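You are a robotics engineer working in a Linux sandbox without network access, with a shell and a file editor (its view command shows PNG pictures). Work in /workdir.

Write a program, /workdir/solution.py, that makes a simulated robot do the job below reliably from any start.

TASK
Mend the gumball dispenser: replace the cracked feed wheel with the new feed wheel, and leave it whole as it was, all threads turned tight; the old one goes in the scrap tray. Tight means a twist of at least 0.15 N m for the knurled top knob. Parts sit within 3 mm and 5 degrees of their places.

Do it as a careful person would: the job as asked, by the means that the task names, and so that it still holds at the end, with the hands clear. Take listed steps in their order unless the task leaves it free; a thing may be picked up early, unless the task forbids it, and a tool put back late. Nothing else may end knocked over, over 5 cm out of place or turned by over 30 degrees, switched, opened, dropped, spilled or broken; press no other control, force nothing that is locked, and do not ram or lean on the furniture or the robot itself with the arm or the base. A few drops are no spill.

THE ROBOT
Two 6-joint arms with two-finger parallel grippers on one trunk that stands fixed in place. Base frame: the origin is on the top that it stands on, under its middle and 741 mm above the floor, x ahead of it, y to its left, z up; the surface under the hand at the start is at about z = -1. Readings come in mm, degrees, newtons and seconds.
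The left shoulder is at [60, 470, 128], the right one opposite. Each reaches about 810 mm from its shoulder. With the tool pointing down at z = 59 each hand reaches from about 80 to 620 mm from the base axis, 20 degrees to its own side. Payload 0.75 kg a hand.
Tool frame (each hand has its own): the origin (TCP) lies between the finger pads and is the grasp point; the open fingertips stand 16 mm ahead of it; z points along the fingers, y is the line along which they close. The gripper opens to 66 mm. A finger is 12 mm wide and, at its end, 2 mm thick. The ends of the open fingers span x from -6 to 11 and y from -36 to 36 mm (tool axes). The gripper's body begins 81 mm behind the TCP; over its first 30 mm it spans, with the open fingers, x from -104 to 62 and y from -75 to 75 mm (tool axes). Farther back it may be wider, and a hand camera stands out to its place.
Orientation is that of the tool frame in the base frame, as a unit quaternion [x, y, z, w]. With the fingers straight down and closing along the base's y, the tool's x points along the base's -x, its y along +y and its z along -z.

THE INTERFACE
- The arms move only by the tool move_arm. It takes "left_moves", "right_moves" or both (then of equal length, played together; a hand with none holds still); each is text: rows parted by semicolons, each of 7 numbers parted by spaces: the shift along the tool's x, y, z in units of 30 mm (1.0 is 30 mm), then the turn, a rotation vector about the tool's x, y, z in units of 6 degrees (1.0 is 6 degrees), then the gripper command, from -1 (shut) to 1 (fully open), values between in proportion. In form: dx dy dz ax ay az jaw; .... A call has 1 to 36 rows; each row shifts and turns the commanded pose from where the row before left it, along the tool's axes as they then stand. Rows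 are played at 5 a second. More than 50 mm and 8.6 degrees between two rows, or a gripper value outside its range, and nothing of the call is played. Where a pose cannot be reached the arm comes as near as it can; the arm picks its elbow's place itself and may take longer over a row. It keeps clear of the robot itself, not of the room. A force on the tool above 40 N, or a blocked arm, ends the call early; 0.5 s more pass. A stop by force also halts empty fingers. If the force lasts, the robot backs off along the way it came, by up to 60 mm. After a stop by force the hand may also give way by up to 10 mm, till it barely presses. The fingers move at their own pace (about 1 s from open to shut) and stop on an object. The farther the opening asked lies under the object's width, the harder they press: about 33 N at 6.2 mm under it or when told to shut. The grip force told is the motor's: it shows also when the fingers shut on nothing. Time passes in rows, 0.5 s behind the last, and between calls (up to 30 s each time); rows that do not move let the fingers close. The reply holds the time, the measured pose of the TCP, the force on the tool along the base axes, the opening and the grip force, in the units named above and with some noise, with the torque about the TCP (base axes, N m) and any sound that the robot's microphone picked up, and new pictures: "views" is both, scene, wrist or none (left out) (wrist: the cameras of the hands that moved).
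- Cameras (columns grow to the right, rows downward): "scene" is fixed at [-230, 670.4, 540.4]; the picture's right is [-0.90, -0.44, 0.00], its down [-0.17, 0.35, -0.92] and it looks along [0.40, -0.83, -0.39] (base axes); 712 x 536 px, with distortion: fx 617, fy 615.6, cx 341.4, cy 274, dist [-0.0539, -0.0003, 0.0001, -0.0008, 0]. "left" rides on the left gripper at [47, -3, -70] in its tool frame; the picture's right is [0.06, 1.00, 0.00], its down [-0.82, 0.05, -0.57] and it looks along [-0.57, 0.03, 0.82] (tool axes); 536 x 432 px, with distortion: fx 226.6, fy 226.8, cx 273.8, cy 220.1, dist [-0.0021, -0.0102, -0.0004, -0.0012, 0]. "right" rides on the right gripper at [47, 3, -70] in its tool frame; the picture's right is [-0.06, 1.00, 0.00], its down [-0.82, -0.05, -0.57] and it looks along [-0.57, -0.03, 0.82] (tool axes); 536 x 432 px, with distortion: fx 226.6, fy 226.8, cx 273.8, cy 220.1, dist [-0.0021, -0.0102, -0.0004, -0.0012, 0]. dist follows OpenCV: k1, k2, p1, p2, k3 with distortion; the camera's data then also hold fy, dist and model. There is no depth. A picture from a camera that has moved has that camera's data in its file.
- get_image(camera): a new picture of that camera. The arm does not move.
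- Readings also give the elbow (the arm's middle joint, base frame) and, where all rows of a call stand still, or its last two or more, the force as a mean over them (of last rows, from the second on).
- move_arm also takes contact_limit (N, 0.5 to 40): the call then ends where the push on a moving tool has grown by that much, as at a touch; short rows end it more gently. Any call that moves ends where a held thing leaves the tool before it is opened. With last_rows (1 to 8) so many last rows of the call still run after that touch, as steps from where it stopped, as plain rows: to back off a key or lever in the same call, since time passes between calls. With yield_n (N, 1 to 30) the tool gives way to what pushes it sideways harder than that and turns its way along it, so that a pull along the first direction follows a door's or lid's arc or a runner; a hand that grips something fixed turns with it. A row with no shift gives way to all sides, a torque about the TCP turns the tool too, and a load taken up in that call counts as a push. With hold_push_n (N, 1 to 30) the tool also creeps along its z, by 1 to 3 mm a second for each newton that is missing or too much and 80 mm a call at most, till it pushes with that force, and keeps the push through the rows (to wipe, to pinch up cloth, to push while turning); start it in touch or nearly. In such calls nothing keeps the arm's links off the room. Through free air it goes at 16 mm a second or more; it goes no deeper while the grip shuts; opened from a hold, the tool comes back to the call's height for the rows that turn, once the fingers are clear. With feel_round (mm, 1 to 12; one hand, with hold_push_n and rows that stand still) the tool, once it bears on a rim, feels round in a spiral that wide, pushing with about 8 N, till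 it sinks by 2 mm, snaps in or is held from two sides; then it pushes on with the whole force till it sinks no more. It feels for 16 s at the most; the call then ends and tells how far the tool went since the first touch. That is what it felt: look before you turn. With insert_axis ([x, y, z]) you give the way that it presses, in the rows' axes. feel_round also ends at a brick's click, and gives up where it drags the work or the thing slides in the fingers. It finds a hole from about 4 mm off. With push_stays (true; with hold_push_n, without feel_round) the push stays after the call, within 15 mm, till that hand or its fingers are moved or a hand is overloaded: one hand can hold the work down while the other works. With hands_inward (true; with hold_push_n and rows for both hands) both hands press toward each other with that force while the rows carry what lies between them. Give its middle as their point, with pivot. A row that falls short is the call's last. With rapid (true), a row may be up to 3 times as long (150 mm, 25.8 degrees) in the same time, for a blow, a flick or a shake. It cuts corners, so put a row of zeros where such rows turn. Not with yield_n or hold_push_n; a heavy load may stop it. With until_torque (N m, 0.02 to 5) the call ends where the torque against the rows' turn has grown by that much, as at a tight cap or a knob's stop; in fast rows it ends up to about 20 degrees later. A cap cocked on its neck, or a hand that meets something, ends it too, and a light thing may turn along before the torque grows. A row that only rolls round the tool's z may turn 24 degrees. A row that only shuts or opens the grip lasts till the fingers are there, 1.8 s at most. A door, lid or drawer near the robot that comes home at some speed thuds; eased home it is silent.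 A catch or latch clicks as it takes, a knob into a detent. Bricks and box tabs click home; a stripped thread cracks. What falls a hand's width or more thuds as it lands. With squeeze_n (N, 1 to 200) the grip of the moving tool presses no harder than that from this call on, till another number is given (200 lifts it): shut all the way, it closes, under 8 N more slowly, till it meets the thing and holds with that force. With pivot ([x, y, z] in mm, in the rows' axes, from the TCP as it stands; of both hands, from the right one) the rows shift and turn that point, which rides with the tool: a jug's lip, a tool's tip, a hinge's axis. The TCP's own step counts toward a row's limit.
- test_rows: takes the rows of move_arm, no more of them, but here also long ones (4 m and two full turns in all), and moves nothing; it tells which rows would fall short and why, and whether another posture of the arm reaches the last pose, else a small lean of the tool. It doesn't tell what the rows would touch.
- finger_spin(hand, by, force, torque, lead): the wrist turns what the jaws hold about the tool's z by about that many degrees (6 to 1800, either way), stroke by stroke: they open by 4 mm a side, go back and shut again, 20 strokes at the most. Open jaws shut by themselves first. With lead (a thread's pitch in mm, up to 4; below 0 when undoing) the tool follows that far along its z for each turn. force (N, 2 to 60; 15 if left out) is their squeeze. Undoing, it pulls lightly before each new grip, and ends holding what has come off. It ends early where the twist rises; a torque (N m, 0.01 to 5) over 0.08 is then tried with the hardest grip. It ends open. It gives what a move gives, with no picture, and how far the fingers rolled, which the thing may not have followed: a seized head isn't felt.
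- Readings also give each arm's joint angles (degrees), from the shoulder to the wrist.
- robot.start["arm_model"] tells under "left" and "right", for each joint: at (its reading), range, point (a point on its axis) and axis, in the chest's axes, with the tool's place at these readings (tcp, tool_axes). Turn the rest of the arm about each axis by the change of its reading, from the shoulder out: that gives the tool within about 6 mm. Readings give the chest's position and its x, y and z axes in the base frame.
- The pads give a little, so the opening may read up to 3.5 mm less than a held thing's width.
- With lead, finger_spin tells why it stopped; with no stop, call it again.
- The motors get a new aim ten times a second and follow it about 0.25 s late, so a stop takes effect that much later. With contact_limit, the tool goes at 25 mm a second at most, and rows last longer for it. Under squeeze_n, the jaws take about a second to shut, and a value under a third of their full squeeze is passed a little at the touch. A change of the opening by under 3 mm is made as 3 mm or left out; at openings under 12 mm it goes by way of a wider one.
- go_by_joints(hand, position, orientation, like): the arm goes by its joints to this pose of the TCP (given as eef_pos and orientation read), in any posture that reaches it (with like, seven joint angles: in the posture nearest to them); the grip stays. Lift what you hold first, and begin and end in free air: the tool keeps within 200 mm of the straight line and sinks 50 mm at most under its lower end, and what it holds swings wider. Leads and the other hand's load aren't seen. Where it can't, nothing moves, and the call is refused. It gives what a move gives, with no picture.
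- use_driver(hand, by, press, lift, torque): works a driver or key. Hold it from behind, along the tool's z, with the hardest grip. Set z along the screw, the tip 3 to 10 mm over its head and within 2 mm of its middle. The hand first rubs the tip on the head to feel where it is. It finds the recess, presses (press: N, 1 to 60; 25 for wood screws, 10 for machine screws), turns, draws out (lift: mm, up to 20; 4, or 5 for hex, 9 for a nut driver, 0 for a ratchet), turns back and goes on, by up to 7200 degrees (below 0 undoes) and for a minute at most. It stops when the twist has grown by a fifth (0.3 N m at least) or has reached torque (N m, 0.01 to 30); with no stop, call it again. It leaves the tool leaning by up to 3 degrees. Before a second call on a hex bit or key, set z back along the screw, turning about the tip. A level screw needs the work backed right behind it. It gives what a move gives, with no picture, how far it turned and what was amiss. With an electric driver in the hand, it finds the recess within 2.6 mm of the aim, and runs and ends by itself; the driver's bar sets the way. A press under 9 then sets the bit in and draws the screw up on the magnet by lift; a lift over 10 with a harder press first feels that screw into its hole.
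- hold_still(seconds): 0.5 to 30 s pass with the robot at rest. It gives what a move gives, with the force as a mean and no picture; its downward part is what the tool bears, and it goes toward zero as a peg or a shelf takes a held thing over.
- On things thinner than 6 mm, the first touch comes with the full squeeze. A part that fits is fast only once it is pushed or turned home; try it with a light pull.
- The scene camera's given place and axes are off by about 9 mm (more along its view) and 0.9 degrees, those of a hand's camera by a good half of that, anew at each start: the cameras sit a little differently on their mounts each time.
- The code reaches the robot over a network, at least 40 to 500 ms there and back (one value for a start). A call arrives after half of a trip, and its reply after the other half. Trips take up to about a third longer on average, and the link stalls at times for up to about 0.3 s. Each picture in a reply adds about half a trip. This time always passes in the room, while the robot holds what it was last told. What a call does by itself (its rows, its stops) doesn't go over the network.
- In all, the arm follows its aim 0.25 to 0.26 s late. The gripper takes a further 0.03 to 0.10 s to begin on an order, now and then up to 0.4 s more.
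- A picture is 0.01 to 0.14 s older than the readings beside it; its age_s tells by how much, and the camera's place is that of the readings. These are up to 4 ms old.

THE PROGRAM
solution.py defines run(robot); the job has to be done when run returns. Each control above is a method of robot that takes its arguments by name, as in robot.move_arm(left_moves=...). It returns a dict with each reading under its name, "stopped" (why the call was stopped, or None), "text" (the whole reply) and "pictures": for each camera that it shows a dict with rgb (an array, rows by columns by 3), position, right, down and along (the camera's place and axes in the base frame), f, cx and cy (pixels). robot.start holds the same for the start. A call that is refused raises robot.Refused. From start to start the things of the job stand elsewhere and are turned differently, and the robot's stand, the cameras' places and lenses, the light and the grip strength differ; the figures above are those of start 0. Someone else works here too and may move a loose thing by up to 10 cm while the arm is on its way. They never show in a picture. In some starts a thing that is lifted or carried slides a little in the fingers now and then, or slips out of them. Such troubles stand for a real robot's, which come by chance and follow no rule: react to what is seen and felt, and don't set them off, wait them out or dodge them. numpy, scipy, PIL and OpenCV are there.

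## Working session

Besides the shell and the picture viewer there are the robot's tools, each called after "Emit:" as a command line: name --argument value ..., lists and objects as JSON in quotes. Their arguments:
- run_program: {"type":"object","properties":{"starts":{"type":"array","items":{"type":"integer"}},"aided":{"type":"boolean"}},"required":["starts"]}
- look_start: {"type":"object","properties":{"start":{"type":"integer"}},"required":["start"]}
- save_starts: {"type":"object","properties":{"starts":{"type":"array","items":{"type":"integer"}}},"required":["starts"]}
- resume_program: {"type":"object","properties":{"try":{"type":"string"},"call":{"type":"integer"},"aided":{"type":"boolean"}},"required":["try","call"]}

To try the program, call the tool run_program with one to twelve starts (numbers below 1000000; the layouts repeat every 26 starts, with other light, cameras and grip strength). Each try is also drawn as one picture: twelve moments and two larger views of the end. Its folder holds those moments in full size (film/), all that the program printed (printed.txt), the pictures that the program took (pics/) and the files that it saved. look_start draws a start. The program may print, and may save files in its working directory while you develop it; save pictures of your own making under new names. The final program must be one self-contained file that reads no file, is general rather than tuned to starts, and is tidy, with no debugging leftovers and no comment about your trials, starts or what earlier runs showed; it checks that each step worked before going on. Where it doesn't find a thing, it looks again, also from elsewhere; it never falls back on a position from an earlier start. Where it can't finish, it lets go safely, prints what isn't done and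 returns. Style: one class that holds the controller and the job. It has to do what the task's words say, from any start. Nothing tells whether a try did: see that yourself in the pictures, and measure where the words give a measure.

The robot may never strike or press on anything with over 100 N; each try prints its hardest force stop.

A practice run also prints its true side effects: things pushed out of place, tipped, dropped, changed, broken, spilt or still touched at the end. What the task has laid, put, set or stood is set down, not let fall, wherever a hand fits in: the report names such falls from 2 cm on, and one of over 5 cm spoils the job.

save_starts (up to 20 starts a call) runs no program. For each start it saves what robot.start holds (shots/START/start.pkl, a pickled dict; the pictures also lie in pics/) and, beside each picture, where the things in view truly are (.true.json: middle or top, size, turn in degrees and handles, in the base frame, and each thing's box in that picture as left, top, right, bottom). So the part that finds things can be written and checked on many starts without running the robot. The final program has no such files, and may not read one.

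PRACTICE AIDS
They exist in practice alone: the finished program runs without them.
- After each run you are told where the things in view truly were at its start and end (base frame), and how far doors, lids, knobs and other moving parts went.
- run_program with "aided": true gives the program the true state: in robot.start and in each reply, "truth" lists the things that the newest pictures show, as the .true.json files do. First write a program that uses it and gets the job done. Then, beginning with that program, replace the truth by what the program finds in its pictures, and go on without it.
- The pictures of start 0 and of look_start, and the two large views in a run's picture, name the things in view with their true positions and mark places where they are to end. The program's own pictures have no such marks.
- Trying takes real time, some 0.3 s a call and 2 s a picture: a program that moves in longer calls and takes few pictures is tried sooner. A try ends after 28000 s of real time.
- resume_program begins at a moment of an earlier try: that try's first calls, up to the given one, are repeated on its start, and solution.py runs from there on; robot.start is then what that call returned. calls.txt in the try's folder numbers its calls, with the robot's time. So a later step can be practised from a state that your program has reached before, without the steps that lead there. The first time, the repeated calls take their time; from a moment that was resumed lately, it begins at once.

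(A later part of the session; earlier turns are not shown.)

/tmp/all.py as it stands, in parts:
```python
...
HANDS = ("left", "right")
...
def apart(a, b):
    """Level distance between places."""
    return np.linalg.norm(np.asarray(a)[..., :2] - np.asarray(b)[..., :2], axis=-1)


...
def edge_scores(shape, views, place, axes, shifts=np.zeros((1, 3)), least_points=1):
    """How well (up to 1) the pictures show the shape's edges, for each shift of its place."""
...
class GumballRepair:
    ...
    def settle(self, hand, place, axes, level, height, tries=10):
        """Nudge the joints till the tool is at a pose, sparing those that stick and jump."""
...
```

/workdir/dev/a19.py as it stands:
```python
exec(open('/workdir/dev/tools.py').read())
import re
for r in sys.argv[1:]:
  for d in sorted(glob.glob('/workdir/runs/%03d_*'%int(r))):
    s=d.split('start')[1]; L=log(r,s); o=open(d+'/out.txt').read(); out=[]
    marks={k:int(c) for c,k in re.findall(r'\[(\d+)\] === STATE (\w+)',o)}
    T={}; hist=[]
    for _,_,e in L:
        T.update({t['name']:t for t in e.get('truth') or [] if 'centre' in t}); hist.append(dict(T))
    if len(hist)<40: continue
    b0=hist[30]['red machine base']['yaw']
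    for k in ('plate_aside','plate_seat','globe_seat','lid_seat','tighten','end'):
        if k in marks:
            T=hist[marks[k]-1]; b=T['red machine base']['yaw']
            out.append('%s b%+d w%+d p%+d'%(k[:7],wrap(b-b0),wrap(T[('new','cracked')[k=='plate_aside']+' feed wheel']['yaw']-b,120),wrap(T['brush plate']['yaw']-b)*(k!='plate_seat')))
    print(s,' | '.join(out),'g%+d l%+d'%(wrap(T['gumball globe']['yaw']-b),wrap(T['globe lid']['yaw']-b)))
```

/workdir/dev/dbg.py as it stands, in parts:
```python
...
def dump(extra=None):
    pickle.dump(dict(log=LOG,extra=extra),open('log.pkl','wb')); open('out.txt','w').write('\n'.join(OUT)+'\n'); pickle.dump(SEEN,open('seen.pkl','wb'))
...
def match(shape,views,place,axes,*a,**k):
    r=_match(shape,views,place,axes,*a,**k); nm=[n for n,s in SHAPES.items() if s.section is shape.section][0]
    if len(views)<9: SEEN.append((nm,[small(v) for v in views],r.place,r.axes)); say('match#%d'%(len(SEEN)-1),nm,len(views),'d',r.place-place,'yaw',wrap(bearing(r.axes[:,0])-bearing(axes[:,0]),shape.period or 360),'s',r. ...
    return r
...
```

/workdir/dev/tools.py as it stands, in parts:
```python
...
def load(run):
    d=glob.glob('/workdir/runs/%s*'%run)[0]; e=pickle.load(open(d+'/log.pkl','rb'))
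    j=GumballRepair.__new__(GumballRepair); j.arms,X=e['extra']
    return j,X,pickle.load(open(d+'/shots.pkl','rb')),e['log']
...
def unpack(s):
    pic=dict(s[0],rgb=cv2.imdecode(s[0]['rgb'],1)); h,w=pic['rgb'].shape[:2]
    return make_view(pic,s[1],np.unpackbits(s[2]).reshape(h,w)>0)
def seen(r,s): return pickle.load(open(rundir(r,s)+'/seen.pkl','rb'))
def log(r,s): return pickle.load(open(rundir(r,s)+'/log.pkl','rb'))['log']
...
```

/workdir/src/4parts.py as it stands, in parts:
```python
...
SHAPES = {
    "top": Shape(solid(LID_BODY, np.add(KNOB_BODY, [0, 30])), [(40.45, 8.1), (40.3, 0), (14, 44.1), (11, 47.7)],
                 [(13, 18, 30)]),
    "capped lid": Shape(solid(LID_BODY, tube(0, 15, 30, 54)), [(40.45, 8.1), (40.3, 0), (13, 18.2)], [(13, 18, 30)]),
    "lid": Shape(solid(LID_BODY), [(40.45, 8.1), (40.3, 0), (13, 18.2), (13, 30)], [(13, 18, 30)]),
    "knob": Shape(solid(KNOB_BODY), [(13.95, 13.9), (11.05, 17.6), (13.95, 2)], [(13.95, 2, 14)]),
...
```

Emit:
run_program --starts '[15,16,17,18,19,20,21,22,23,24,25]' --aided true

```text
start 15: the program ran to its end; ended at 1367 s after 668 calls; force stops 0; side effects: none; picture: runs/026_start15/film.png
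truly, at the start (base frame, mm): red machine base middle [278.0, -35.0, 104.0], turned -130.0 degrees; new feed wheel middle [57.0, -157.0, 5.0], turned 21.0 degrees; brush plate middle [280.0, -36.0, 95.0], turned -130.0 degrees; gumball globe middle [280.0, -36.0, 132.0], turned -130.0 degrees; globe lid middle [280.0, -36.0, 195.0], turned -130.0 degrees; knurled top knob middle [280.0, -36.0, 219.0], turned -130.0 degrees; cracked feed wheel middle [280.0, -36.0, 93.0], turned -130.0 degrees; scrap tray top [205.0, 230.0, -6.0], turned 14.0 degrees; scrap tray middle [205.0, 230.0, 4.0], turned -76.0 degrees; gumball refill jar middle [470.0, 365.0, 55.0], turned -84.0 degrees
truly, at the end (base frame, mm): red machine base middle [278.0, -35.0, 104.0], turned -130.0 degrees; new feed wheel middle [280.0, -38.0, 93.0], turned -131.0 degrees; brush plate middle [279.0, -38.0, 95.0], turned -132.0 degrees; gumball globe middle [280.0, -37.0, 132.0], turned -130.0 degrees; globe lid middle [280.0, -37.0, 195.0], turned -122.0 degrees; knurled top knob middle [280.0, -37.0, 219.0], turned 42.0 degrees; cracked feed wheel middle [207.0, 230.0, 9.0], turned -61.0 degrees; scrap tray top [205.0, 230.0, -6.0], turned 14.0 degrees; leaflet middle [455.0, -429.0, 123.0], turned -89.0 degrees; gumball refill jar middle [470.0, 365.0, 55.0], turned -84.0 degrees; scrap tray middle [205.0, 230.0, 4.0], turned -76.0 degrees
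Trouble: the arm stopped short: stopped in row 4 (left hand): the held thing left the tool; the commanded pose is now the measured one.
The dispenser is mended.

start 16: the program ran to its end; ended at 1168 s after 640 calls; force stops 0; side effects: none; picture: runs/026_start16/film.png
truly, at the start (base frame, mm): red machine base middle [143.0, -92.0, 110.0], turned -25.0 degrees; new feed wheel middle [196.0, -245.0, 11.0], turned 107.0 degrees; brush plate middle [144.0, -90.0, 101.0], turned -25.0 degrees; gumball globe middle [144.0, -90.0, 138.0], turned -25.0 degrees; globe lid middle [144.0, -90.0, 201.0], turned -25.0 degrees; knurled top knob middle [144.0, -90.0, 225.0], turned -25.0 degrees; cracked feed wheel middle [144.0, -90.0, 99.0], turned -25.0 degrees; scrap tray top [152.0, 110.0, 0.0], turned -34.0 degrees; gumball refill jar middle [445.0, 371.0, 61.0], turned -85.0 degrees; leaflet middle [395.0, -420.0, 129.0], turned -83.0 degrees
truly, at the end (base frame, mm): red machine base middle [144.0, -91.0, 110.0], turned -25.0 degrees; new feed wheel middle [145.0, -89.0, 99.0], turned 95.0 degrees; brush plate middle [145.0, -89.0, 101.0], turned -25.0 degrees; gumball globe middle [145.0, -89.0, 138.0], turned -23.0 degrees; globe lid middle [145.0, -89.0, 201.0], turned -12.0 degrees; knurled top knob middle [145.0, -89.0, 225.0], turned 157.0 degrees; cracked feed wheel middle [152.0, 111.0, 15.0], turned -106.0 degrees; scrap tray top [152.0, 110.0, 0.0], turned -34.0 degrees; leaflet middle [395.0, -420.0, 129.0], turned -83.0 degrees; gumball refill jar middle [445.0, 371.0, 61.0], turned -85.0 degrees
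The dispenser is mended.

start 17: the program ran to its end; ended at 1115 s after 630 calls; force stops 0; side effects: none; picture: runs/026_start17/film.png
truly, at the start (base frame, mm): red machine base middle [144.0, -116.0, 107.0], turned -80.0 degrees; new feed wheel middle [108.0, -312.0, 8.0], turned -125.0 degrees; brush plate middle [146.0, -115.0, 98.0], turned -80.0 degrees; gumball globe middle [146.0, -115.0, 135.0], turned -80.0 degrees; globe lid middle [146.0, -115.0, 198.0], turned -80.0 degrees; knurled top knob middle [146.0, -115.0, 221.0], turned -80.0 degrees; scrap tray top [43.0, 198.0, -3.0], turned -6.0 degrees; gumball refill jar middle [418.0, 333.0, 58.0], turned -84.0 degrees; leaflet middle [458.0, -469.0, 125.0], turned -76.0 degrees
truly, at the end (base frame, mm): red machine base middle [144.0, -116.0, 107.0], turned -80.0 degrees; brush plate middle [148.0, -115.0, 98.0], turned -80.0 degrees; gumball globe middle [147.0, -116.0, 135.0], turned -80.0 degrees; globe lid middle [146.0, -115.0, 197.0], turned -100.0 degrees; knurled top knob middle [147.0, -116.0, 221.0], turned -117.0 degrees; cracked feed wheel middle [46.0, 197.0, 12.0], turned 13.0 degrees; scrap tray top [43.0, 198.0, -3.0], turned -6.0 degrees; leaflet middle [458.0, -469.0, 125.0], turned -76.0 degrees; gumball refill jar middle [418.0, 333.0, 58.0], turned -84.0 degrees
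The dispenser is mended.

start 18: the program ran to its end; ended at 1218 s after 633 calls; force stops 0; side effects: none; picture: runs/026_start18/film.png
truly, at the start (base frame, mm): red machine base middle [274.0, -73.0, 111.0], turned -106.0 degrees; new feed wheel middle [35.0, -231.0, 12.0], turned -123.0 degrees; brush plate middle [276.0, -73.0, 102.0], turned -106.0 degrees; gumball globe middle [276.0, -73.0, 139.0], turned -106.0 degrees; globe lid middle [276.0, -73.0, 202.0], turned -106.0 degrees; knurled top knob middle [276.0, -73.0, 226.0], turned -106.0 degrees; cracked feed wheel middle [276.0, -73.0, 100.0], turned -106.0 degrees; scrap tray top [244.0, 199.0, 1.0], turned 4.0 degrees; scrap tray middle [244.0, 199.0, 11.0], turned -86.0 degrees; gumball refill jar middle [504.0, 295.0, 62.0], turned -94.0 degrees
truly, at the end (base frame, mm): red machine base middle [274.0, -73.0, 111.0], turned -106.0 degrees; new feed wheel middle [275.0, -74.0, 100.0], turned 14.0 degrees; brush plate middle [276.0, -74.0, 102.0], turned -107.0 degrees; gumball globe middle [275.0, -73.0, 139.0], turned -106.0 degrees; globe lid middle [276.0, -74.0, 202.0], turned -109.0 degrees; knurled top knob middle [276.0, -73.0, 226.0], turned -100.0 degrees; cracked feed wheel middle [243.0, 198.0, 16.0], turned 145.0 degrees; scrap tray top [244.0, 198.0, 1.0], turned 4.0 degrees; leaflet middle [413.0, -496.0, 129.0], turned -101.0 degrees; gumball refill jar middle [504.0, 295.0, 62.0], turned -94.0 degrees; scrap tray middle [244.0, 198.0, 11.0], turned -86.0 degrees
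The dispenser is mended.

start 19: the program ran to its end; ended at 2260 s after 1205 calls; force stops 0; side effects: none; picture: runs/026_start19/film.png
truly, at the start (base frame, mm): red machine base middle [169.0, -33.0, 111.0], turned -168.0 degrees; new feed wheel middle [69.0, -279.0, 11.0], turned -141.0 degrees; brush plate middle [170.0, -35.0, 101.0], turned -168.0 degrees; gumball globe middle [170.0, -35.0, 138.0], turned -168.0 degrees; globe lid middle [170.0, -35.0, 201.0], turned -168.0 degrees; knurled top knob middle [170.0, -35.0, 225.0], turned -168.0 degrees; cracked feed wheel middle [170.0, -35.0, 99.0], turned -168.0 degrees; scrap tray top [97.0, 155.0, 0.0], turned -2.0 degrees; leaflet middle [428.0, -331.0, 129.0], turned -77.0 degrees; scrap tray middle [97.0, 155.0, 10.0], turned -92.0 degrees; gumball refill jar middle [493.0, 361.0, 61.0], turned -89.0 degrees
truly, at the end (base frame, mm): red machine base middle [170.0, -30.0, 111.0], turned -168.0 degrees; new feed wheel middle [170.0, -32.0, 99.0], turned -48.0 degrees; brush plate middle [170.0, -33.0, 101.0], turned -168.0 degrees; gumball globe middle [169.0, -32.0, 138.0], turned -170.0 degrees; globe lid middle [170.0, -32.0, 201.0], turned -168.0 degrees; knurled top knob middle [170.0, -32.0, 225.0], turned -169.0 degrees; cracked feed wheel middle [98.0, 154.0, 15.0], turned 153.0 degrees; scrap tray top [97.0, 155.0, 0.0], turned -2.0 degrees; leaflet middle [428.0, -331.0, 129.0], turned -77.0 degrees; gumball refill jar middle [493.0, 361.0, 61.0], turned -89.0 degrees
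Trouble: the plate has turned under the globe.
The dispenser is mended.

start 20: the program ran to its end; ended at 1212 s after 640 calls; force stops 0; side effects: none; picture: runs/026_start20/film.png
truly, at the start (base frame, mm): red machine base middle [130.0, -150.0, 112.0], turned -68.0 degrees; new feed wheel middle [220.0, -314.0, 13.0], turned 78.0 degrees; brush plate middle [132.0, -149.0, 103.0], turned -68.0 degrees; gumball globe middle [132.0, -149.0, 140.0], turned -68.0 degrees; globe lid middle [132.0, -149.0, 203.0], turned -68.0 degrees; knurled top knob middle [132.0, -149.0, 227.0], turned -68.0 degrees; cracked feed wheel middle [132.0, -149.0, 101.0], turned -68.0 degrees; scrap tray top [56.0, 188.0, 2.0], turned -10.0 degrees; leaflet middle [455.0, -412.0, 131.0], turned -83.0 degrees; gumball refill jar middle [482.0, 360.0, 63.0], turned -91.0 degrees
truly, at the end (base frame, mm): red machine base middle [131.0, -150.0, 112.0], turned -68.0 degrees; new feed wheel middle [133.0, -150.0, 101.0], turned -67.0 degrees; brush plate middle [133.0, -150.0, 103.0], turned -66.0 degrees; gumball globe middle [133.0, -150.0, 140.0], turned -68.0 degrees; globe lid middle [134.0, -150.0, 203.0], turned -76.0 degrees; knurled top knob middle [133.0, -149.0, 227.0], turned -129.0 degrees; cracked feed wheel middle [55.0, 188.0, 17.0], turned 172.0 degrees; scrap tray top [56.0, 188.0, 2.0], turned -10.0 degrees; leaflet middle [455.0, -412.0, 131.0], turned -83.0 degrees; gumball refill jar middle [482.0, 360.0, 63.0], turned -91.0 degrees
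The dispenser is mended.

start 21: the program ran to its end; ended at 1313 s after 623 calls; force stops 0; side effects: none; picture: runs/026_start21/film.png
truly, at the start (base frame, mm): red machine base middle [181.0, -45.0, 113.0], turned -42.0 degrees; new feed wheel middle [65.0, -264.0, 14.0], turned 47.0 degrees; brush plate middle [182.0, -44.0, 104.0], turned -42.0 degrees; gumball globe middle [182.0, -44.0, 141.0], turned -42.0 degrees; globe lid middle [182.0, -44.0, 204.0], turned -42.0 degrees; knurled top knob middle [182.0, -44.0, 228.0], turned -42.0 degrees; cracked feed wheel middle [182.0, -44.0, 102.0], turned -42.0 degrees; scrap tray top [-1.0, 209.0, 3.0], turned 21.0 degrees; leaflet middle [343.0, -351.0, 131.0], turned -86.0 degrees; gumball refill jar middle [403.0, 366.0, 64.0], turned -86.0 degrees; scrap tray middle [-1.0, 209.0, 13.0], turned -69.0 degrees
truly, at the end (base frame, mm): red machine base middle [181.0, -46.0, 113.0], turned -42.0 degrees; new feed wheel middle [182.0, -43.0, 102.0], turned 80.0 degrees; brush plate middle [182.0, -43.0, 104.0], turned -40.0 degrees; gumball globe middle [182.0, -42.0, 141.0], turned -42.0 degrees; globe lid middle [182.0, -43.0, 204.0], turned -45.0 degrees; knurled top knob middle [182.0, -44.0, 228.0], turned 142.0 degrees; cracked feed wheel middle [0.0, 209.0, 18.0], turned 87.0 degrees; scrap tray top [-1.0, 209.0, 3.0], turned 21.0 degrees; leaflet middle [343.0, -351.0, 131.0], turned -86.0 degrees; gumball refill jar middle [403.0, 366.0, 64.0], turned -86.0 degrees
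The dispenser is mended.

start 22: the program ran to its end; ended at 1479 s after 746 calls; force stops 1, the hardest at 45 N; side effects: none; picture: runs/026_start22/film.png
truly, at the start (base frame, mm): red machine base middle [213.0, 36.0, 108.0], turned -15.0 degrees; new feed wheel middle [110.0, -149.0, 9.0], turned -80.0 degrees; brush plate middle [213.0, 39.0, 99.0], turned -15.0 degrees; gumball globe middle [213.0, 39.0, 136.0], turned -15.0 degrees; globe lid middle [213.0, 39.0, 199.0], turned -15.0 degrees; knurled top knob middle [213.0, 39.0, 223.0], turned -15.0 degrees; cracked feed wheel middle [213.0, 39.0, 97.0], turned -15.0 degrees; scrap tray top [157.0, 280.0, -2.0], turned 45.0 degrees; leaflet middle [445.0, -304.0, 126.0], turned -66.0 degrees; scrap tray middle [157.0, 280.0, 8.0], turned -45.0 degrees; gumball refill jar middle [417.0, 433.0, 59.0], turned -83.0 degrees
truly, at the end (base frame, mm): red machine base middle [207.0, 39.0, 108.0], turned -15.0 degrees; new feed wheel middle [207.0, 41.0, 97.0], turned -136.0 degrees; brush plate middle [207.0, 41.0, 99.0], turned -15.0 degrees; gumball globe middle [207.0, 41.0, 136.0], turned -14.0 degrees; globe lid middle [207.0, 41.0, 199.0], turned -11.0 degrees; knurled top knob middle [208.0, 41.0, 223.0], turned -132.0 degrees; cracked feed wheel middle [160.0, 279.0, 13.0], turned 164.0 degrees; scrap tray top [157.0, 280.0, -2.0], turned 45.0 degrees; gumball refill jar middle [417.0, 433.0, 59.0], turned -83.0 degrees; leaflet middle [445.0, -304.0, 126.0], turned -66.0 degrees; scrap tray middle [157.0, 280.0, 8.0], turned -45.0 degrees
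Trouble: the arm stopped short: stopped in row 1 (left hand): the force on the tool passed its limit at 45 N (the readings are from after the stop); the commanded pose is now the measured one.
Trouble: the knob does not sit in its place.
The dispenser is mended.

start 23: the program ran to its end; ended at 1192 s after 635 calls; force stops 0; side effects: none; picture: runs/026_start23/film.png
truly, at the start (base frame, mm): red machine base middle [165.0, -59.0, 108.0], turned -19.0 degrees; new feed wheel middle [20.0, -240.0, 9.0], turned -144.0 degrees; brush plate middle [166.0, -57.0, 99.0], turned -19.0 degrees; gumball globe middle [166.0, -57.0, 136.0], turned -19.0 degrees; globe lid middle [166.0, -57.0, 199.0], turned -19.0 degrees; knurled top knob middle [166.0, -57.0, 223.0], turned -19.0 degrees; cracked feed wheel middle [166.0, -57.0, 97.0], turned -19.0 degrees; scrap tray top [207.0, 265.0, -2.0], turned -31.0 degrees; scrap tray middle [207.0, 265.0, 8.0], turned -121.0 degrees; leaflet middle [366.0, -404.0, 126.0], turned -79.0 degrees; gumball refill jar middle [534.0, 303.0, 59.0], turned -94.0 degrees
truly, at the end (base frame, mm): red machine base middle [164.0, -58.0, 108.0], turned -19.0 degrees; new feed wheel middle [165.0, -55.0, 97.0], turned -140.0 degrees; brush plate middle [166.0, -55.0, 99.0], turned -19.0 degrees; gumball globe middle [165.0, -56.0, 136.0], turned -19.0 degrees; globe lid middle [165.0, -56.0, 199.0], turned -12.0 degrees; knurled top knob middle [165.0, -56.0, 223.0], turned 72.0 degrees; cracked feed wheel middle [207.0, 265.0, 13.0], turned -59.0 degrees; scrap tray top [207.0, 265.0, -2.0], turned -31.0 degrees; leaflet middle [366.0, -404.0, 126.0], turned -79.0 degrees; scrap tray middle [207.0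, 265.0, 8.0], turned -121.0 degrees; gumball refill jar middle [534.0, 303.0, 59.0], turned -94.0 degrees
The dispenser is mended.

start 24: the program ran to its end; ended at 1302 s after 651 calls; force stops 0; side effects: none; picture: runs/026_start24/film.png
truly, at the start (base frame, mm): red machine base middle [167.0, -14.0, 108.0], turned -151.0 degrees; new feed wheel middle [91.0, -213.0, 9.0], turned -160.0 degrees; brush plate middle [168.0, -16.0, 99.0], turned -151.0 degrees; gumball globe middle [168.0, -16.0, 136.0], turned -151.0 degrees; globe lid middle [168.0, -16.0, 199.0], turned -151.0 degrees; knurled top knob middle [168.0, -16.0, 223.0], turned -151.0 degrees; cracked feed wheel middle [168.0, -16.0, 97.0], turned -151.0 degrees; scrap tray top [88.0, 181.0, -2.0], turned 9.0 degrees; leaflet middle [544.0, -430.0, 126.0], turned -90.0 degrees; scrap tray middle [88.0, 181.0, 8.0], turned -81.0 degrees; gumball refill jar middle [514.0, 316.0, 59.0], turned -91.0 degrees
truly, at the end (base frame, mm): red machine base middle [167.0, -14.0, 108.0], turned -152.0 degrees; new feed wheel middle [169.0, -16.0, 97.0], turned -32.0 degrees; brush plate middle [169.0, -15.0, 99.0], turned -154.0 degrees; gumball globe middle [167.0, -15.0, 136.0], turned -150.0 degrees; globe lid middle [168.0, -17.0, 199.0], turned -152.0 degrees; knurled top knob middle [168.0, -16.0, 223.0], turned -37.0 degrees; cracked feed wheel middle [88.0, 179.0, 13.0], turned 168.0 degrees; scrap tray top [88.0, 181.0, -2.0], turned 9.0 degrees; leaflet middle [544.0, -430.0, 126.0], turned -90.0 degrees; gumball refill jar middle [514.0, 316.0, 59.0], turned -91.0 degrees
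The dispenser is mended.

start 25: the program ran to its end; ended at 1197 s after 670 calls; force stops 0; side effects: none; picture: runs/026_start25/film.png
truly, at the start (base frame, mm): red machine base middle [240.0, -71.0, 112.0], turned -117.0 degrees; new feed wheel middle [80.0, -129.0, 13.0], turned 89.0 degrees; brush plate middle [242.0, -72.0, 103.0], turned -117.0 degrees; gumball globe middle [242.0, -72.0, 140.0], turned -117.0 degrees; globe lid middle [242.0, -72.0, 203.0], turned -117.0 degrees; knurled top knob middle [242.0, -72.0, 227.0], turned -117.0 degrees; cracked feed wheel middle [242.0, -72.0, 101.0], turned -117.0 degrees; scrap tray top [192.0, 265.0, 2.0], turned 25.0 degrees; gumball refill jar middle [461.0, 366.0, 63.0], turned -86.0 degrees; scrap tray middle [192.0, 265.0, 12.0], turned -65.0 degrees
truly, at the end (base frame, mm): red machine base middle [240.0, -71.0, 112.0], turned -117.0 degrees; new feed wheel middle [243.0, -72.0, 101.0], turned 122.0 degrees; brush plate middle [243.0, -73.0, 103.0], turned -117.0 degrees; gumball globe middle [242.0, -72.0, 140.0], turned -117.0 degrees; globe lid middle [242.0, -72.0, 203.0], turned -110.0 degrees; knurled top knob middle [242.0, -72.0, 227.0], turned -161.0 degrees; cracked feed wheel middle [190.0, 262.0, 17.0], turned 149.0 degrees; scrap tray top [192.0, 265.0, 2.0], turned 25.0 degrees; leaflet middle [454.0, -441.0, 131.0], turned -91.0 degrees; gumball refill jar middle [461.0, 366.0, 63.0], turned -86.0 degrees; scrap tray middle [192.0, 265.0, 12.0], turned -65.0 degrees
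The dispenser is mended.
```

```bash
cd /workdir && python3 dev/sum.py 26 && python3 dev/a19.py 26 | cut -c1-170 && grep -H skew runs/026_*/out.txt | sed 's/runs.026_start//; s/.out.txt:/ /; s/\.*skew//' | awk '{a[$1]=a[$1]" "$NF} END{for(k in a) print k,a[k]}' | sort
```

```text
15 t1367 n668 wheel-1 plate-2 gap 5.93 0.52 | -52 4 0 1 1 2 2 2 11 9 24 23 27 33
     [381] .....XX play Mishap('the arm stopped short: stopped in row 4 (left hand): the held thing left the tool; the commanded pose i
     [383] SEARCH plate
16 t1167 n640 wheel+0 plate+0 gap 5.82 0.16 |  6 5 6 2 2 2 10 3 5 4 7 5 20 20 24 28 32
17 t1115 n630 wheel-1 plate+0 gap 5.06 0.29 | 8 7 3 7 5 5 0 7 4 6 12 12 16 20 22 28 26
18 t1218 n633 wheel+0 plate-1 gap 5.50 0.08 | -35 5 6 6 4 5 3 12 15 21 25 28 30
19 t2260 n1205 wheel+0 plate+0 gap 6.08 0.46 5.98 0.37 | -33 4 8 6 7 7 6 9 28 31 -49 6 5 7 3 5 6 10 9 17 25 32 31
20 t1212 n640 wheel+1 plate+2 gap 6.64 0.66 | -46 2 2 4 2 2 3 4 10 24 29 27
21 t1313 n623 wheel+2 plate+2 gap 6.26 0.73 | -59 7 6 6 5 4 4 7 10 18 -6 18 26 29
22 t1479 n746 wheel-1 plate+0 gap 6.69 0.31 | -22 2 1 0 3 2 16 18 24 25 31
     [515] ....XX play Mishap('the arm stopped short: stopped in row 1 (left hand): the force on the tool passed its limit at 45 N (the
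     [521] SEARCH knob
     [593] ..XX put_on Mishap('the knob does not sit in its place')
     [595] SEARCH knob
     MOVED 583 new feed wheel [214.  39.  97.] [208.  40.  97.] 1
23 t1192 n635 wheel-1 plate+0 gap 6.60 0.24 |  4 4 6 6 5 4 6 11 17 22 26 22 4 25 29 33
24 t1301 n651 wheel+0 plate-2 gap 6.19 0.83 | -65 3 5 -2 4 4 3 4 4 7 19 23 27 26 33 35
25 t1197 n670 wheel-1 plate+0 gap 5.44 0.21 | 5 2 4 5 19 21 21 27 21 19 12 -1 26 29 34
15 plate_a b+0 w+0 p+0 | plate_s b+0 w+0 p+0 | globe_s b+0 w+0 p-1 | lid_sea b+0 w+0 p-1 | tighten b+0 w-1 p-2 | end b+0 w-1 p-2 g+0 l+8
16 plate_a b+0 w+0 p+0 | plate_s b+0 w+0 p+0 | globe_s b+0 w-1 p+0 | lid_sea b+0 w-1 p+0 | tighten b+0 w+0 p+0 | end b+0 w+0 p+0 g+2 l+13
17 plate_a b+0 w+0 p+0 | plate_s b+0 w-1 p+0 | globe_s b+0 w-1 p+0 | lid_sea b+0 w-1 p+0 | tighten b+0 w-1 p+0 | end b+0 w-1 p+0 g+0 l-20
18 plate_a b+0 w+0 p+0 | plate_s b+0 w+0 p+0 | globe_s b+0 w+0 p+0 | lid_sea b+0 w+0 p+0 | tighten b+0 w+0 p-1 | end b+0 w+0 p-1 g+0 l-3
19 plate_a b+0 w-39 p+7 | plate_s b+0 w+0 p+0 | globe_s b+0 w+0 p+0 | lid_sea b+0 w+0 p+0 | tighten b+0 w+0 p+0 | end b+0 w+0 p+0 g-2 l+0
20 plate_a b+0 w+0 p+0 | plate_s b+0 w+0 p+0 | globe_s b+0 w+0 p+1 | lid_sea b+0 w+0 p+1 | tighten b+0 w+1 p+2 | end b+0 w+1 p+2 g+0 l-8
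21 plate_a b+0 w+0 p+0 | plate_s b+0 w+1 p+0 | globe_s b+0 w+2 p+2 | lid_sea b+0 w+2 p+2 | tighten b+0 w+2 p+2 | end b+0 w+2 p+2 g+0 l-3
22 plate_a b+0 w+0 p+0 | plate_s b+0 w+0 p+0 | globe_s b+0 w+0 p+0 | lid_sea b+0 w+0 p+0 | tighten b+0 w-2 p+0 | end b+0 w-1 p+0 g+1 l+4
23 plate_a b+0 w+0 p+0 | plate_s b+0 w-1 p+0 | globe_s b+0 w+0 p+0 | lid_sea b+0 w+0 p+0 | tighten b+0 w-1 p+0 | end b+0 w-1 p+0 g+0 l+7
24 plate_a b+0 w+0 p+0 | plate_s b+0 w-1 p+0 | globe_s b+0 w-1 p+0 | lid_sea b+0 w-1 p+0 | tighten b+0 w-1 p-3 | end b-1 w+0 p-2 g+2 l+0
25 plate_a b+0 w+0 p+0 | plate_s b+0 w+0 p+0 | globe_s b+0 w-1 p+0 | lid_sea b+0 w-1 p+0 | tighten b+0 w-1 p+0 | end b+0 w-1 p+0 g+0 l+7
15  0.53 -0.07 -1.11
16  -0.12 -0.68 -0.37
17  0.32 2.15 1.59
18  0.06 -0.27 -1.95
19  1.14 0.90 7.30 0.05 0.02 -0.08
20  0.39 1.41 1.74
21  0.92 0.60 1.25
22  -1.54 0.25 -1.06
23  -0.27 0.22 2.12
24  -0.83 0.35 -2.92
25  0.69 0.82 1.42
```

```bash
cd /workdir && sed -n '/STATE knob_seat/,/STATE tighten/p' runs/026_start22/out.txt | cut -c1-200; cat dev/a12.py
```

```text
[496] === STATE knob_seat t 999.20
[496] .plan {hand:left tilt:0 azimuth:20 target:seat place:[211.1  36.  215.2] yaw:50.00 cost:2.45}
[500] ....match#65 knob 1 d [ 0.7  1.8 -2.6] yaw 0.00 s 0.44
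[502] ....match#66 knob 2 d [ 5.7  0.9 -1. ] yaw -0.00 s 0.46
[514] ....   !! move_arm (stopped in row 1 (left hand): the force on the tool passed its limit at 45 N (the readings are from after the stop); the commanded pose is now the measured one) stopped in ro
[515] ....XX play Mishap('the arm stopped short: stopped in row 1 (left hand): the force on the tool passed its limit at 45 N (the readings are from after the stop); the commanded pose is now the meas
[515] CLEAR knob
[515]    truth (base [213.  36. 108.] -15 0) (knob [-21. 205.   3.] -161 0)
[521] SEARCH knob
[547] found {yaw:-0.04 place:[-21.7 205.1  -6.7]} (new wheel plate globe lid)
[547]    truth (base [213.  36. 108.] -15 0) (knob [-21. 205.   3.] -161 0)
[547] === STATE knob_seat t 1101.50
[547] .plan {hand:left tilt:0 azimuth:30 target:seat place:[211.1  36.  215.2] yaw:40.00 cost:2.45}
[552] ....match#67 knob 1 d [-4.2 -0.9  0.5] yaw -0.00 s 0.46
[554] ....match#68 knob 2 d [-0.   0.2 -0.6] yaw -0.00 s 0.41
[562] ..gauge#69 [-2.6  0.  17.4] d [-5.2  0.1  0.1] [-0.1  0.3  0. ] lean 0.39 s 0.84 w 27.40
[568] ...match#70 lid 2 d [-0.4  1.6  2.6] yaw -0.00 s 0.84
[570] ..gauge#71 [-2.6  0.1 17.3] d [ 0.   0.1 -0.1] [-1.  -0.2  0. ] lean 1.07 s 0.70 w 27.40
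[580] ..settle True 9 [ 0.5 -0.2 -1.3]
[581] ..gauge#72 [-2.8  0.2 17.4] d [-0.2  0.   0.1] [ 0.1 -0.4  0. ] lean 0.80 s 0.73 w 27.40
[588] ..lower 0.82 7 side 5.19 lag 2.10 [2.1 5.5 8.5 1.9] F (4 7 8 10 -9) end [-4.1  1.1  1. ]
[593] ..match#73 capped lid 1 d [-4.9  0.6  0.9] yaw -0.00 s 0.90
[593] ..XX put_on Mishap('the knob does not sit in its place')
[593] CLEAR knob
[593]    truth (base [207.  38. 108.] -15 0) (knob [208.  41. 229.] -121 0)
[595] SEARCH knob
[621] found {yaw:39.66 place:[205.6  37.7 218.6]} (new wheel plate globe lid knob)
[621]    truth (base [207.  38. 108.] -15 0) (knob [208.  41. 229.] -121 0)
[621] === STATE knob_seat t 1253.10
[621] .plan {hand:left tilt:10 azimuth:290 target:seat place:[210.7  37.6 217.8] yaw:40.00 cost:3.53}
[625] ....match#74 capped lid 1 d [-5.3  0.5  0.5] yaw 0.00 s 0.95
[627] ....match#75 capped lid 2 d [ 0.  0. -0.] yaw 0.00 s 0.95
[635] ..gauge#76 [ 3.3  0.2 18.1] d [-0.6 -0.5 -0.1] [ 0.2 -0.4 -0. ] lean 0.44 s 0.64 w 27.70
[640] ...match#77 lid 2 d [-0.2 -0.1 -0.6] yaw -0.00 s 0.80
[642] ..gauge#78 [ 3.1  0.2 18.4] d [-0.2  0.1  0.3] [-0.  -0.2  0. ] lean 0.24 s 0.65 w 27.70
[646] ..gauge#79 [ 3.1  0.1 18.3] d [-0.  -0.1 -0.1] [ 0.2 -0.2 -0. ] lean 0.25 s 0.65 w 27.70
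[654] ..lower 0.77 8 side 1.23 lag 2.92 [2.9 6.2 9.6 1.8] F (5 6 8 11 -7) end [ 0.6 -0.1  0.9]
[659] ..match#80 capped lid 1 d [-0.1  0.6  1. ] yaw 0.00 s 0.95
[659]    truth (base [207.  38. 108.] -15 0) (knob [208.  41. 229.] -120 0)
[659] === STATE tighten t 1324.00
exec(open('/workdir/dev/tools.py').read())
np.set_printoptions(precision=1)
L=log(*sys.argv[1:3])
for i in range(int(sys.argv[3])-1,int(sys.argv[4])):
    n,k,d=L[i]; h='left' if 'left_moves' in k or k.get('hand')=='left' else 'right'; a=d['arms'][h]; p=forward(h,read_joints(d,h)+a['cal'][:6])[0]+a['shift']
    print(i+1,d['stack'][-3][:6],p,'F',*[round(x) for x in d[h+'_wrist_force']],'w',d[h+'_width'],*['%s %d %d %d y%d t%d'%(w,*t['centre'],t['yaw'],t['tilt']) for w in sys.argv[5:] for t in d.get('truth') or [] if t['name'].split()[0 if 'wheel' in t['name'] else -1]==w and 'centre' in t])
```

```bash
cd /workdir && python3 dev/a12.py 26 22 509 515 knob; python3 dev/a12.py 26 22 579 589 knob base; python3 dev/show.py 26 22 65 66 67 68 70 72; cat dev/show.py
```

```text
509 settle [-17.9 207.6   9.5] F 5 2 26 w 42.7 knob -21 205 3 y-161 t0
510 settle [-17.9 207.4   9.4] F 5 12 15 w 42.7 knob -21 205 3 y-161 t0
511 settle [-17.9 207.4   9.4] F 4 12 19 w 42.7 knob -21 205 3 y-161 t0
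512 settle [-17.9 207.2   9.3] F 6 15 20 w 43.0 knob -21 205 3 y-161 t0
513 settle [-17.8 207.1   9.3] F 4 6 37 w 43.4 knob -21 205 3 y-161 t0
514 settle [-18.  207.5   9.2] F 1 4 2 w 42.2 knob -21 205 3 y-161 t0
515 play [-18.  207.5   9.2] F 0 0 2 w 42.0 knob -21 205 3 y-161 t0
579 settle [208.7  34.3 247.9] F 4 -11 4 w 27.4 knob 212 39 241 y-121 t1 base 213 36 108 y-15 t0
580 settle [210.1  34.7 247.8] F 4 -10 3 w 27.4 knob 213 39 241 y-121 t2 base 213 36 108 y-15 t0
581 snap [210.2  34.8 247.8] F 4 -11 4 w 27.4 knob 213 39 241 y-121 t2 base 213 36 108 y-15 t0
582 line [208.7  33.7 243. ] F 4 -14 5 w 27.4 knob 211 38 236 y-121 t1 base 213 36 108 y-15 t0
583 line [208.3  34.3 239.8] F 4 -14 4 w 27.4 knob 211 39 233 y-121 t1 base 213 36 108 y-15 t0
584 line [207.7  35.4 236.4] F 2 -12 4 w 27.5 knob 210 40 229 y-121 t1 base 208 38 109 y-15 t1
585 line [206.6  35.5 236.4] F 1 -11 7 w 27.5 knob 210 40 229 y-121 t1 base 208 38 108 y-15 t1
586 line [206.   35.9 236.4] F -1 -10 8 w 27.5 knob 209 40 229 y-121 t0 base 208 38 108 y-15 t0
587 line [205.1  36.3 236. ] F -1 -9 10 w 27.5 knob 208 40 229 y-121 t0 base 207 38 108 y-15 t0
588 line [205.6  36.  236.2] F -5 12 -9 w 27.4 knob 208 40 229 y-121 t0 base 207 38 108 y-15 t0
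589 set_op [208.6  35.8 237.9] F -4 11 -5 w 42.3 knob 208 41 229 y-121 t0 base 207 38 108 y-15 t0
# show.py run start idx...  -> overlays
exec(open('/workdir/dev/tools.py').read())
S=seen(*sys.argv[1:3]); ims=[]
for k in sys.argv[3:]:
    nm,V,p,R=S[int(k.rstrip('f'))]
    for v in V: ims.append(overlay(SHAPES[nm],unpack(v),p,R,420,pad=150 if k.endswith('f') else 14))
sheet(ims,min(4,len(ims)))
```

View /tmp/m.png

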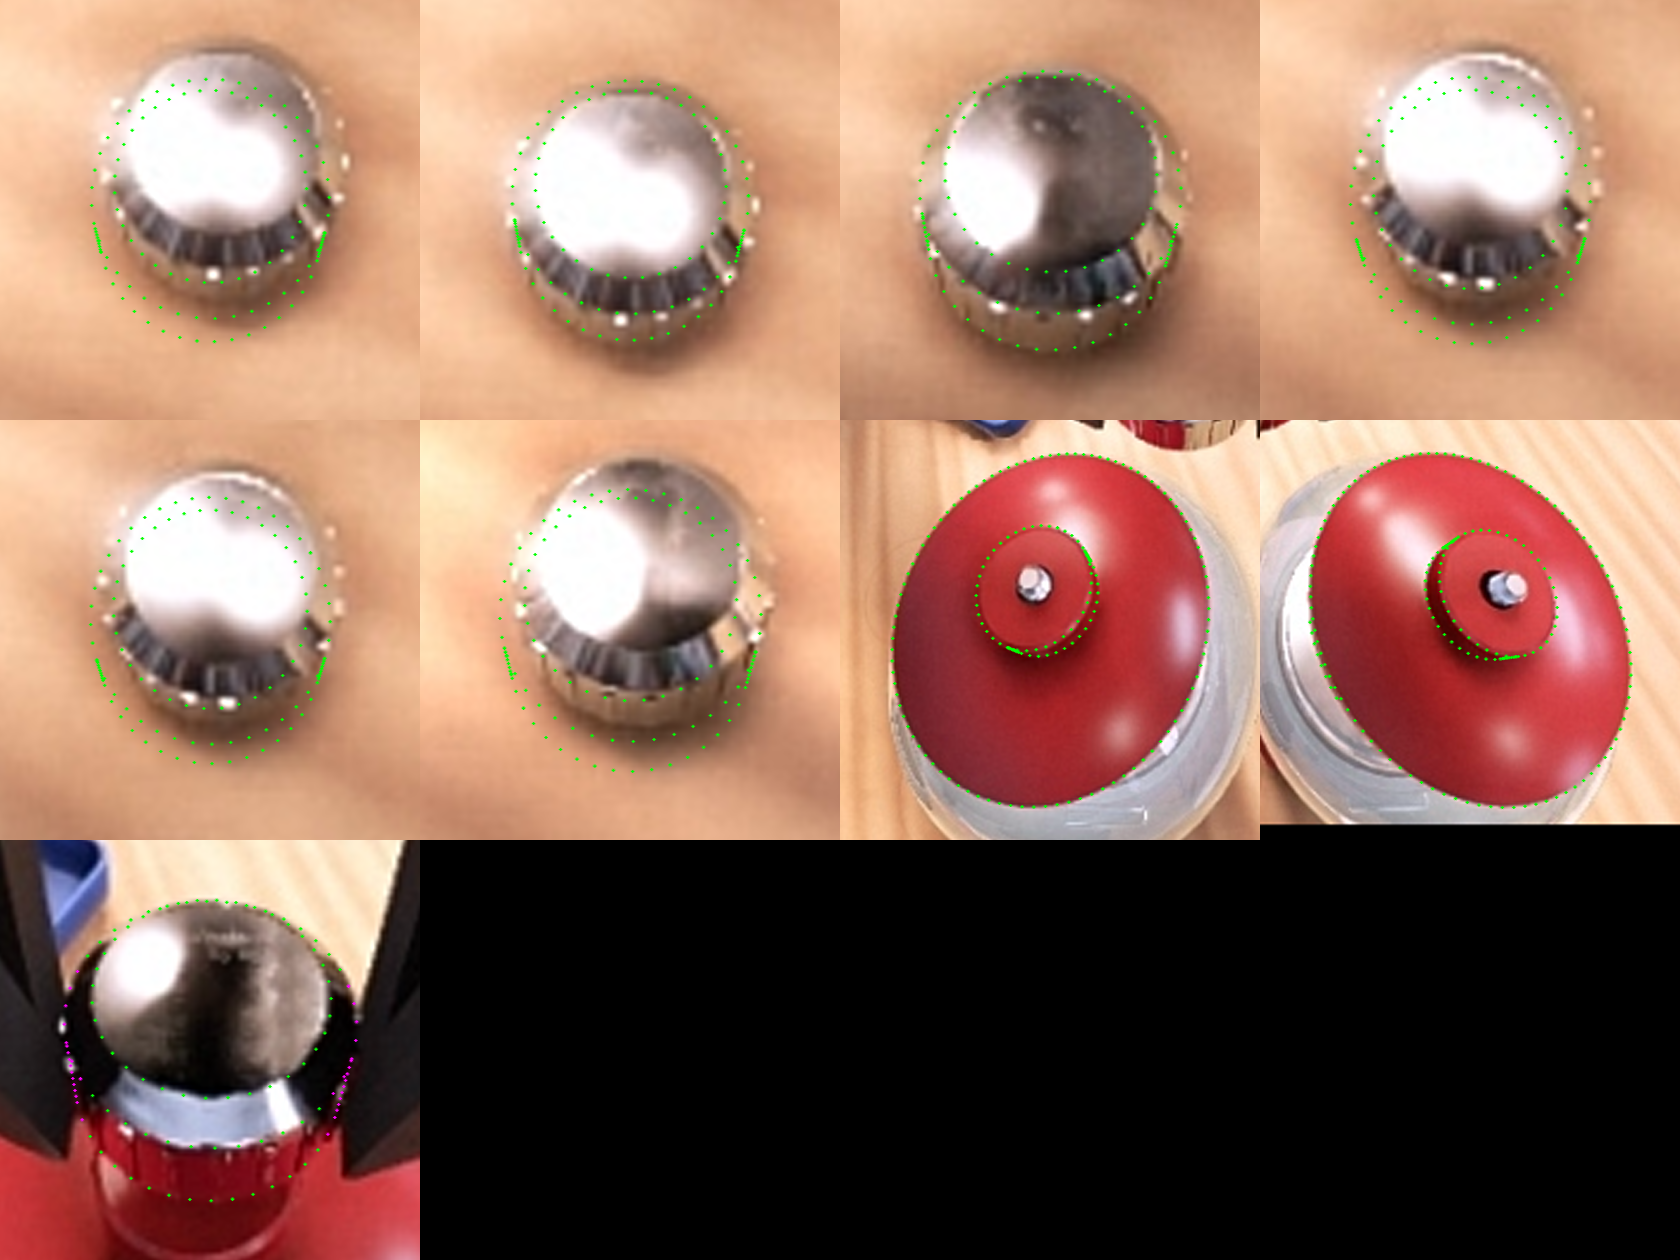

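```bash
cd /workdir && cat > dev/t27.py <<'E'
exec(open('/workdir/dev/tools.py').read())
import re
C=[]
for r in (20,22,23,26):
  for d in sorted(glob.glob('/workdir/runs/%03d_*'%r)):
    s=d.split('start')[1]; o=open(d+'/out.txt').read(); S=seen(r,s)
    for m in re.finditer(r'match#(\d+) knob 1 d (\[.*?\]).* s (\S+)\n.*match#(\d+) knob 2 d (\[.*?\]).* s (\S+)\n(?:.*settle.*\n)*(.*gauge#\d+ (\[.*?\]) d (\[.*?\]))?',o):
        print(r,s,m[2],m[3],m[5],m[6],'g',m[9])
        f=lambda t:np.array(t[1:-1].split(),float)
        nm,V,p,R=S[int(m[4])]; C.append((r,s,[unpack(v) for v in V],p-f(m[2])-f(m[5]),p))
pickle.dump(C,open('/tmp/knobs.pkl','wb'))
E
python3 dev/t27.py | tr -s ' '; cat > /tmp/a.py <<'E'
exec(open('/workdir/dev/tools.py').read())
# largest upward force by routine
M={}
for r in (23,26):
  for d in sorted(glob.glob('/workdir/runs/%03d_*'%r)):
    s=d.split('start')[1]
    for i,(n,k,e) in enumerate(log(r,s)):
        for h in HANDS:
            if h+'_moves' in k: M.setdefault('/'.join(x for x in e['stack'][-5:] if x not in('send','play','bring','<lambda>','attempt'))[-28:],[]).append((e[h+'_wrist_force'][2],int(s),i+1))
for k,v in M.items():
    if 'settle' in k or 'close_in/line' in k: print(k,len(v),np.percentile([x[0] for x in v],[50,99]),sorted(v)[-7:])
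E
python3 /tmp/a.py
```

```text
20 0 [-0.1 0.1 -0.4] 0.57 [0.1 0.1 0.4] 0.57 g [1.3 0.5 1.5]
20 27 [-0.5 0.3 -2.6] 0.59 [ 0.2 -0.1 1.5] 0.58 g [ 0.6 0.8 -2.3]
20 28 [-1.5 -4.1 3. ] 0.44 [-0.9 -1.6 -2.9] 0.47 g [-6.3 -0.1 0.7]
22 1 [ 0.1 -0.1 -0.5] 0.67 [ 0.3 -0.3 2.7] 0.69 g [-0.1 -0.7 -0.4]
22 5 [ 0. -1.2 -1. ] 0.45 [-0.1 0.2 0.5] 0.47 g [ 1.4 -0.1 -1.9]
22 6 [-0.4 -8.3 -0.4] 0.59 [ 0.2 7.8 -0.1] 0.57 g [-0.4 -0.5 0.8]
22 7 [-0.9 -0.5 0.4] 0.52 [-0. -0.1 -0.1] 0.55 g [ 0.6 -0.5 -0.4]
22 8 [ 0.2 0.2 -0.7] 0.65 [-0.1 0.1 -0.2] 0.65 g [-0.2 0.6 -0.4]
22 8 [-1.2 0.5 -1.2] 0.69 [0.1 0.1 0.5] 0.71 g [-1.8 -0.3 0.3]
23 10 [-0.3 1.6 -2.5] 0.55 [-0.1 -0.2 0.1] 0.58 g [-0.1 -0.5 -0.1]
23 11 [-1.3 -0.6 -0.2] 0.66 [ 0.1 -0. 0.2] 0.68 g [-0.9 0.5 -0. ]
23 12 [ 0.5 -0.3 2.1] 0.56 [0. 0. 0.2] 0.59 g [ 0.6 -0. -0.5]
23 13 [0.6 0.2 1.1] 0.62 [ 0.1 -0.2 -0.4] 0.67 g [ 0.2 -0.3 -1. ]
23 14 [-0.1 -0.1 -0.2] 0.67 [0.2 0.1 0. ] 0.65 g [ 0.1 -0.4 -0.3]
23 2 [ 1. 1.6 -1. ] 0.52 [-0.3 -0.3 0.6] 0.48 g [ 0.4 -0.7 -1.7]
23 3 [-0. -0. 0.1] 0.65 [ 0.1 -0. 0.3] 0.60 g [ 0. -0.3 0.4]
23 4 [0.4 0.1 0.3] 0.47 [0. 0. 0.9] 0.49 g [-0. 0.2 -0.6]
23 7 [-0.1 0. -0.4] 0.41 [ 0.2 -0.1 -0. ] 0.42 g [0.4 0.3 0.2]
23 9 [ 0.1 0.3 -0.4] 0.76 [-0.1 -0. 0.1] 0.79 g [-0.2 -0. -0.1]
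26 15 [-0.6 -0.2 -0.6] 0.47 [-0.4 0.2 -0.9] 0.49 g [ 0.8 -0. -2.5]
26 16 [ 0.1 -0. -0.2] 0.68 [-0.2 -0.1 -0.1] 0.70 g [-0.8 -0.9 -0.2]
26 17 [-0. -0.1 0.1] 0.76 [ 0.2 -0.1 0.1] 0.77 g [ 0.3 -0.2 0.5]
26 18 [0.7 0.3 1.7] 0.58 [0.1 0. 0.7] 0.56 g [ 0.4 0.8 -1.4]
26 19 [ 1.3 0.4 -0.3] 0.57 [-0.2 0.2 -0.1] 0.56 g [ 0.4 0.3 -1.5]
26 19 [-1.4 1.7 -0.6] 0.63 [ 0.6 -0.3 2.1] 0.67 g [ 0.1 -0.3 -0.3]
26 20 [-0.1 0.2 -0.5] 0.77 [-0.1 0. 0.1] 0.78 g [ 0.4 0.4 -1.5]
26 21 [0.2 0.2 0.3] 0.55 [ 0. -0.2 0. ] 0.57 g [ 0.8 -0.1 -2.1]
26 22 [ 0.7 1.8 -2.6] 0.44 [ 5.7 0.9 -1. ] 0.46 g None
26 22 [-4.2 -0.9 0.5] 0.46 [-0. 0.2 -0.6] 0.41 g [-5.2 0.1 0.1]
26 23 [1.3 1.9 0. ] 0.57 [-0.1 -0.2 0.2] 0.60 g [ 0.1 -0.2 -2.6]
26 24 [0.7 3.6 0.8] 0.52 [0.1 0.1 0.1] 0.51 g [ 0.4 -0.2 -1.5]
26 25 [ 0. -0.2 0.1] 0.62 [-0.1 0.1 0.5] 0.62 g [ 0.4 -0.4 -0.6]
<genexpr>/close_in/line 132 [5.3  7.87] [(7.5, 19, 31), (7.5, 21, 31), (7.7, 12, 31), (7.7, 12, 640), (7.8, 7, 508), (7.9, 10, 547), (8.2, 13, 541)]
<genexpr>/close_in/settle 11 [4.4  6.87] [(1.6, 10, 544), (4.4, 24, 565), (5.1, 20, 560), (5.7, 24, 567), (6.6, 10, 35), (6.6, 10, 546), (6.9, 15, 588)]
unscrew/grip_knob/settle 200 [-3.25  4.9 ] [(4.5, 15, 62), (4.5, 24, 90), (4.7, 2, 90), (4.8, 21, 74), (4.9, 20, 37), (5.2, 7, 44), (5.5, 2, 37)]
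take/close_in/line 707 [3.5 6.8] [(7.1, 25, 106), (7.2, 15, 102), (7.3, 4, 104), (7.6, 12, 106), (8.0, 13, 105), (9.3, 22, 505), (11.7, 15, 551)]
take/close_in/settle 46 [1.9  4.71] [(3.8, 19, 758), (4.1, 11, 165), (4.1, 19, 790), (4.2, 20, 170), (4.4, 19, 146), (4.6, 20, 425), (4.8, 24, 115)]
take/settle 243 [ 1.2  22.84] [(16.0, 22, 508), (16.8, 22, 506), (19.2, 22, 511), (20.4, 22, 512), (24.6, 22, 507), (26.3, 22, 509), (37.3, 22, 513)]
put_on/settle 242 [0.6  6.06] [(5.2, 13, 523), (5.6, 11, 295), (5.8, 9, 620), (6.0, 21, 468), (6.1, 10, 523), (6.6, 19, 482), (6.7, 4, 522)]
tighten/grip_knob/settle 216 [-4.2   5.54] [(4.9, 12, 702), (5.0, 17, 535), (5.0, 21, 557), (5.2, 21, 592), (5.6, 12, 698), (5.6, 12, 701), (5.7, 4, 551)]
put_down/settle 33 [-0.2   3.07] [(1.7, 2, 157), (1.9, 15, 145), (2.0, 14, 217), (2.0, 19, 190), (2.1, 3, 178), (2.8, 2, 156), (3.2, 17, 141)]
```

```bash
cd /workdir && cat > dev/t28.py <<'E'
exec(open('/workdir/dev/tools.py').read())
C=pickle.load(open('/tmp/knobs.pkl','rb')); K=SHAPES['knob']; D=[]
for i,(r,s,V,p0,p) in enumerate(C):
    if (r,s)==(20,'28'): p=p0
    if (r,s)==(26,'22'): p=np.array([-20.8,206.5,-7.]) 
    if r!=20 or s=='28':
        if edge_scores(K,V,p,np.eye(3))[0]<.6: D.append((s,V,p))
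print(len(D))
top,mid,low=(11.05,17.6),(13.95,13.9),(13.95,2)
for tag,x in dict(now=K,top2=replace(K,rings=[mid,top,top,low]),top3=replace(K,rings=[mid,top,top,top,low]),nolow=replace(K,rings=[mid,top]),nowall=replace(K,rings=[mid,top,top,low],walls=[]),only=replace(K,rings=[top],walls=[])).items():
    rng=np.random.default_rng(0); bad=[]; sc=[]
    for s,V,p in D:
        for vs in (V[:1],V):
            for t in range(3):
                f=match(x,vs,p+rng.uniform(-1,1,3)*[5,5,1.5],np.eye(3)); sc.append(f.score)
                if apart(f.place,p)>3: bad.append('%s/%d:%.0f'%(s,len(vs),apart(f.place,p)))
    print(tag,round(min(sc),2),round(np.mean(sc),2),*bad,flush=True)
E
python3 dev/t28.py
```

```text
18
now 0.39 0.51 28/1:4 28/1:6 28/1:6 28/2:6 28/2:6 28/2:6 6/1:8 22/1:5 22/1:5 22/1:5 22/1:5 22/1:6 22/2:5 22/2:6
top2 0.41 0.54 22/1:5 22/1:6
top3 0.4 0.56
nolow 0.4 0.53 22/1:8 22/1:7 22/1:9 22/1:6 22/2:7
nowall 0.38 0.57
only 0.37 0.66
```

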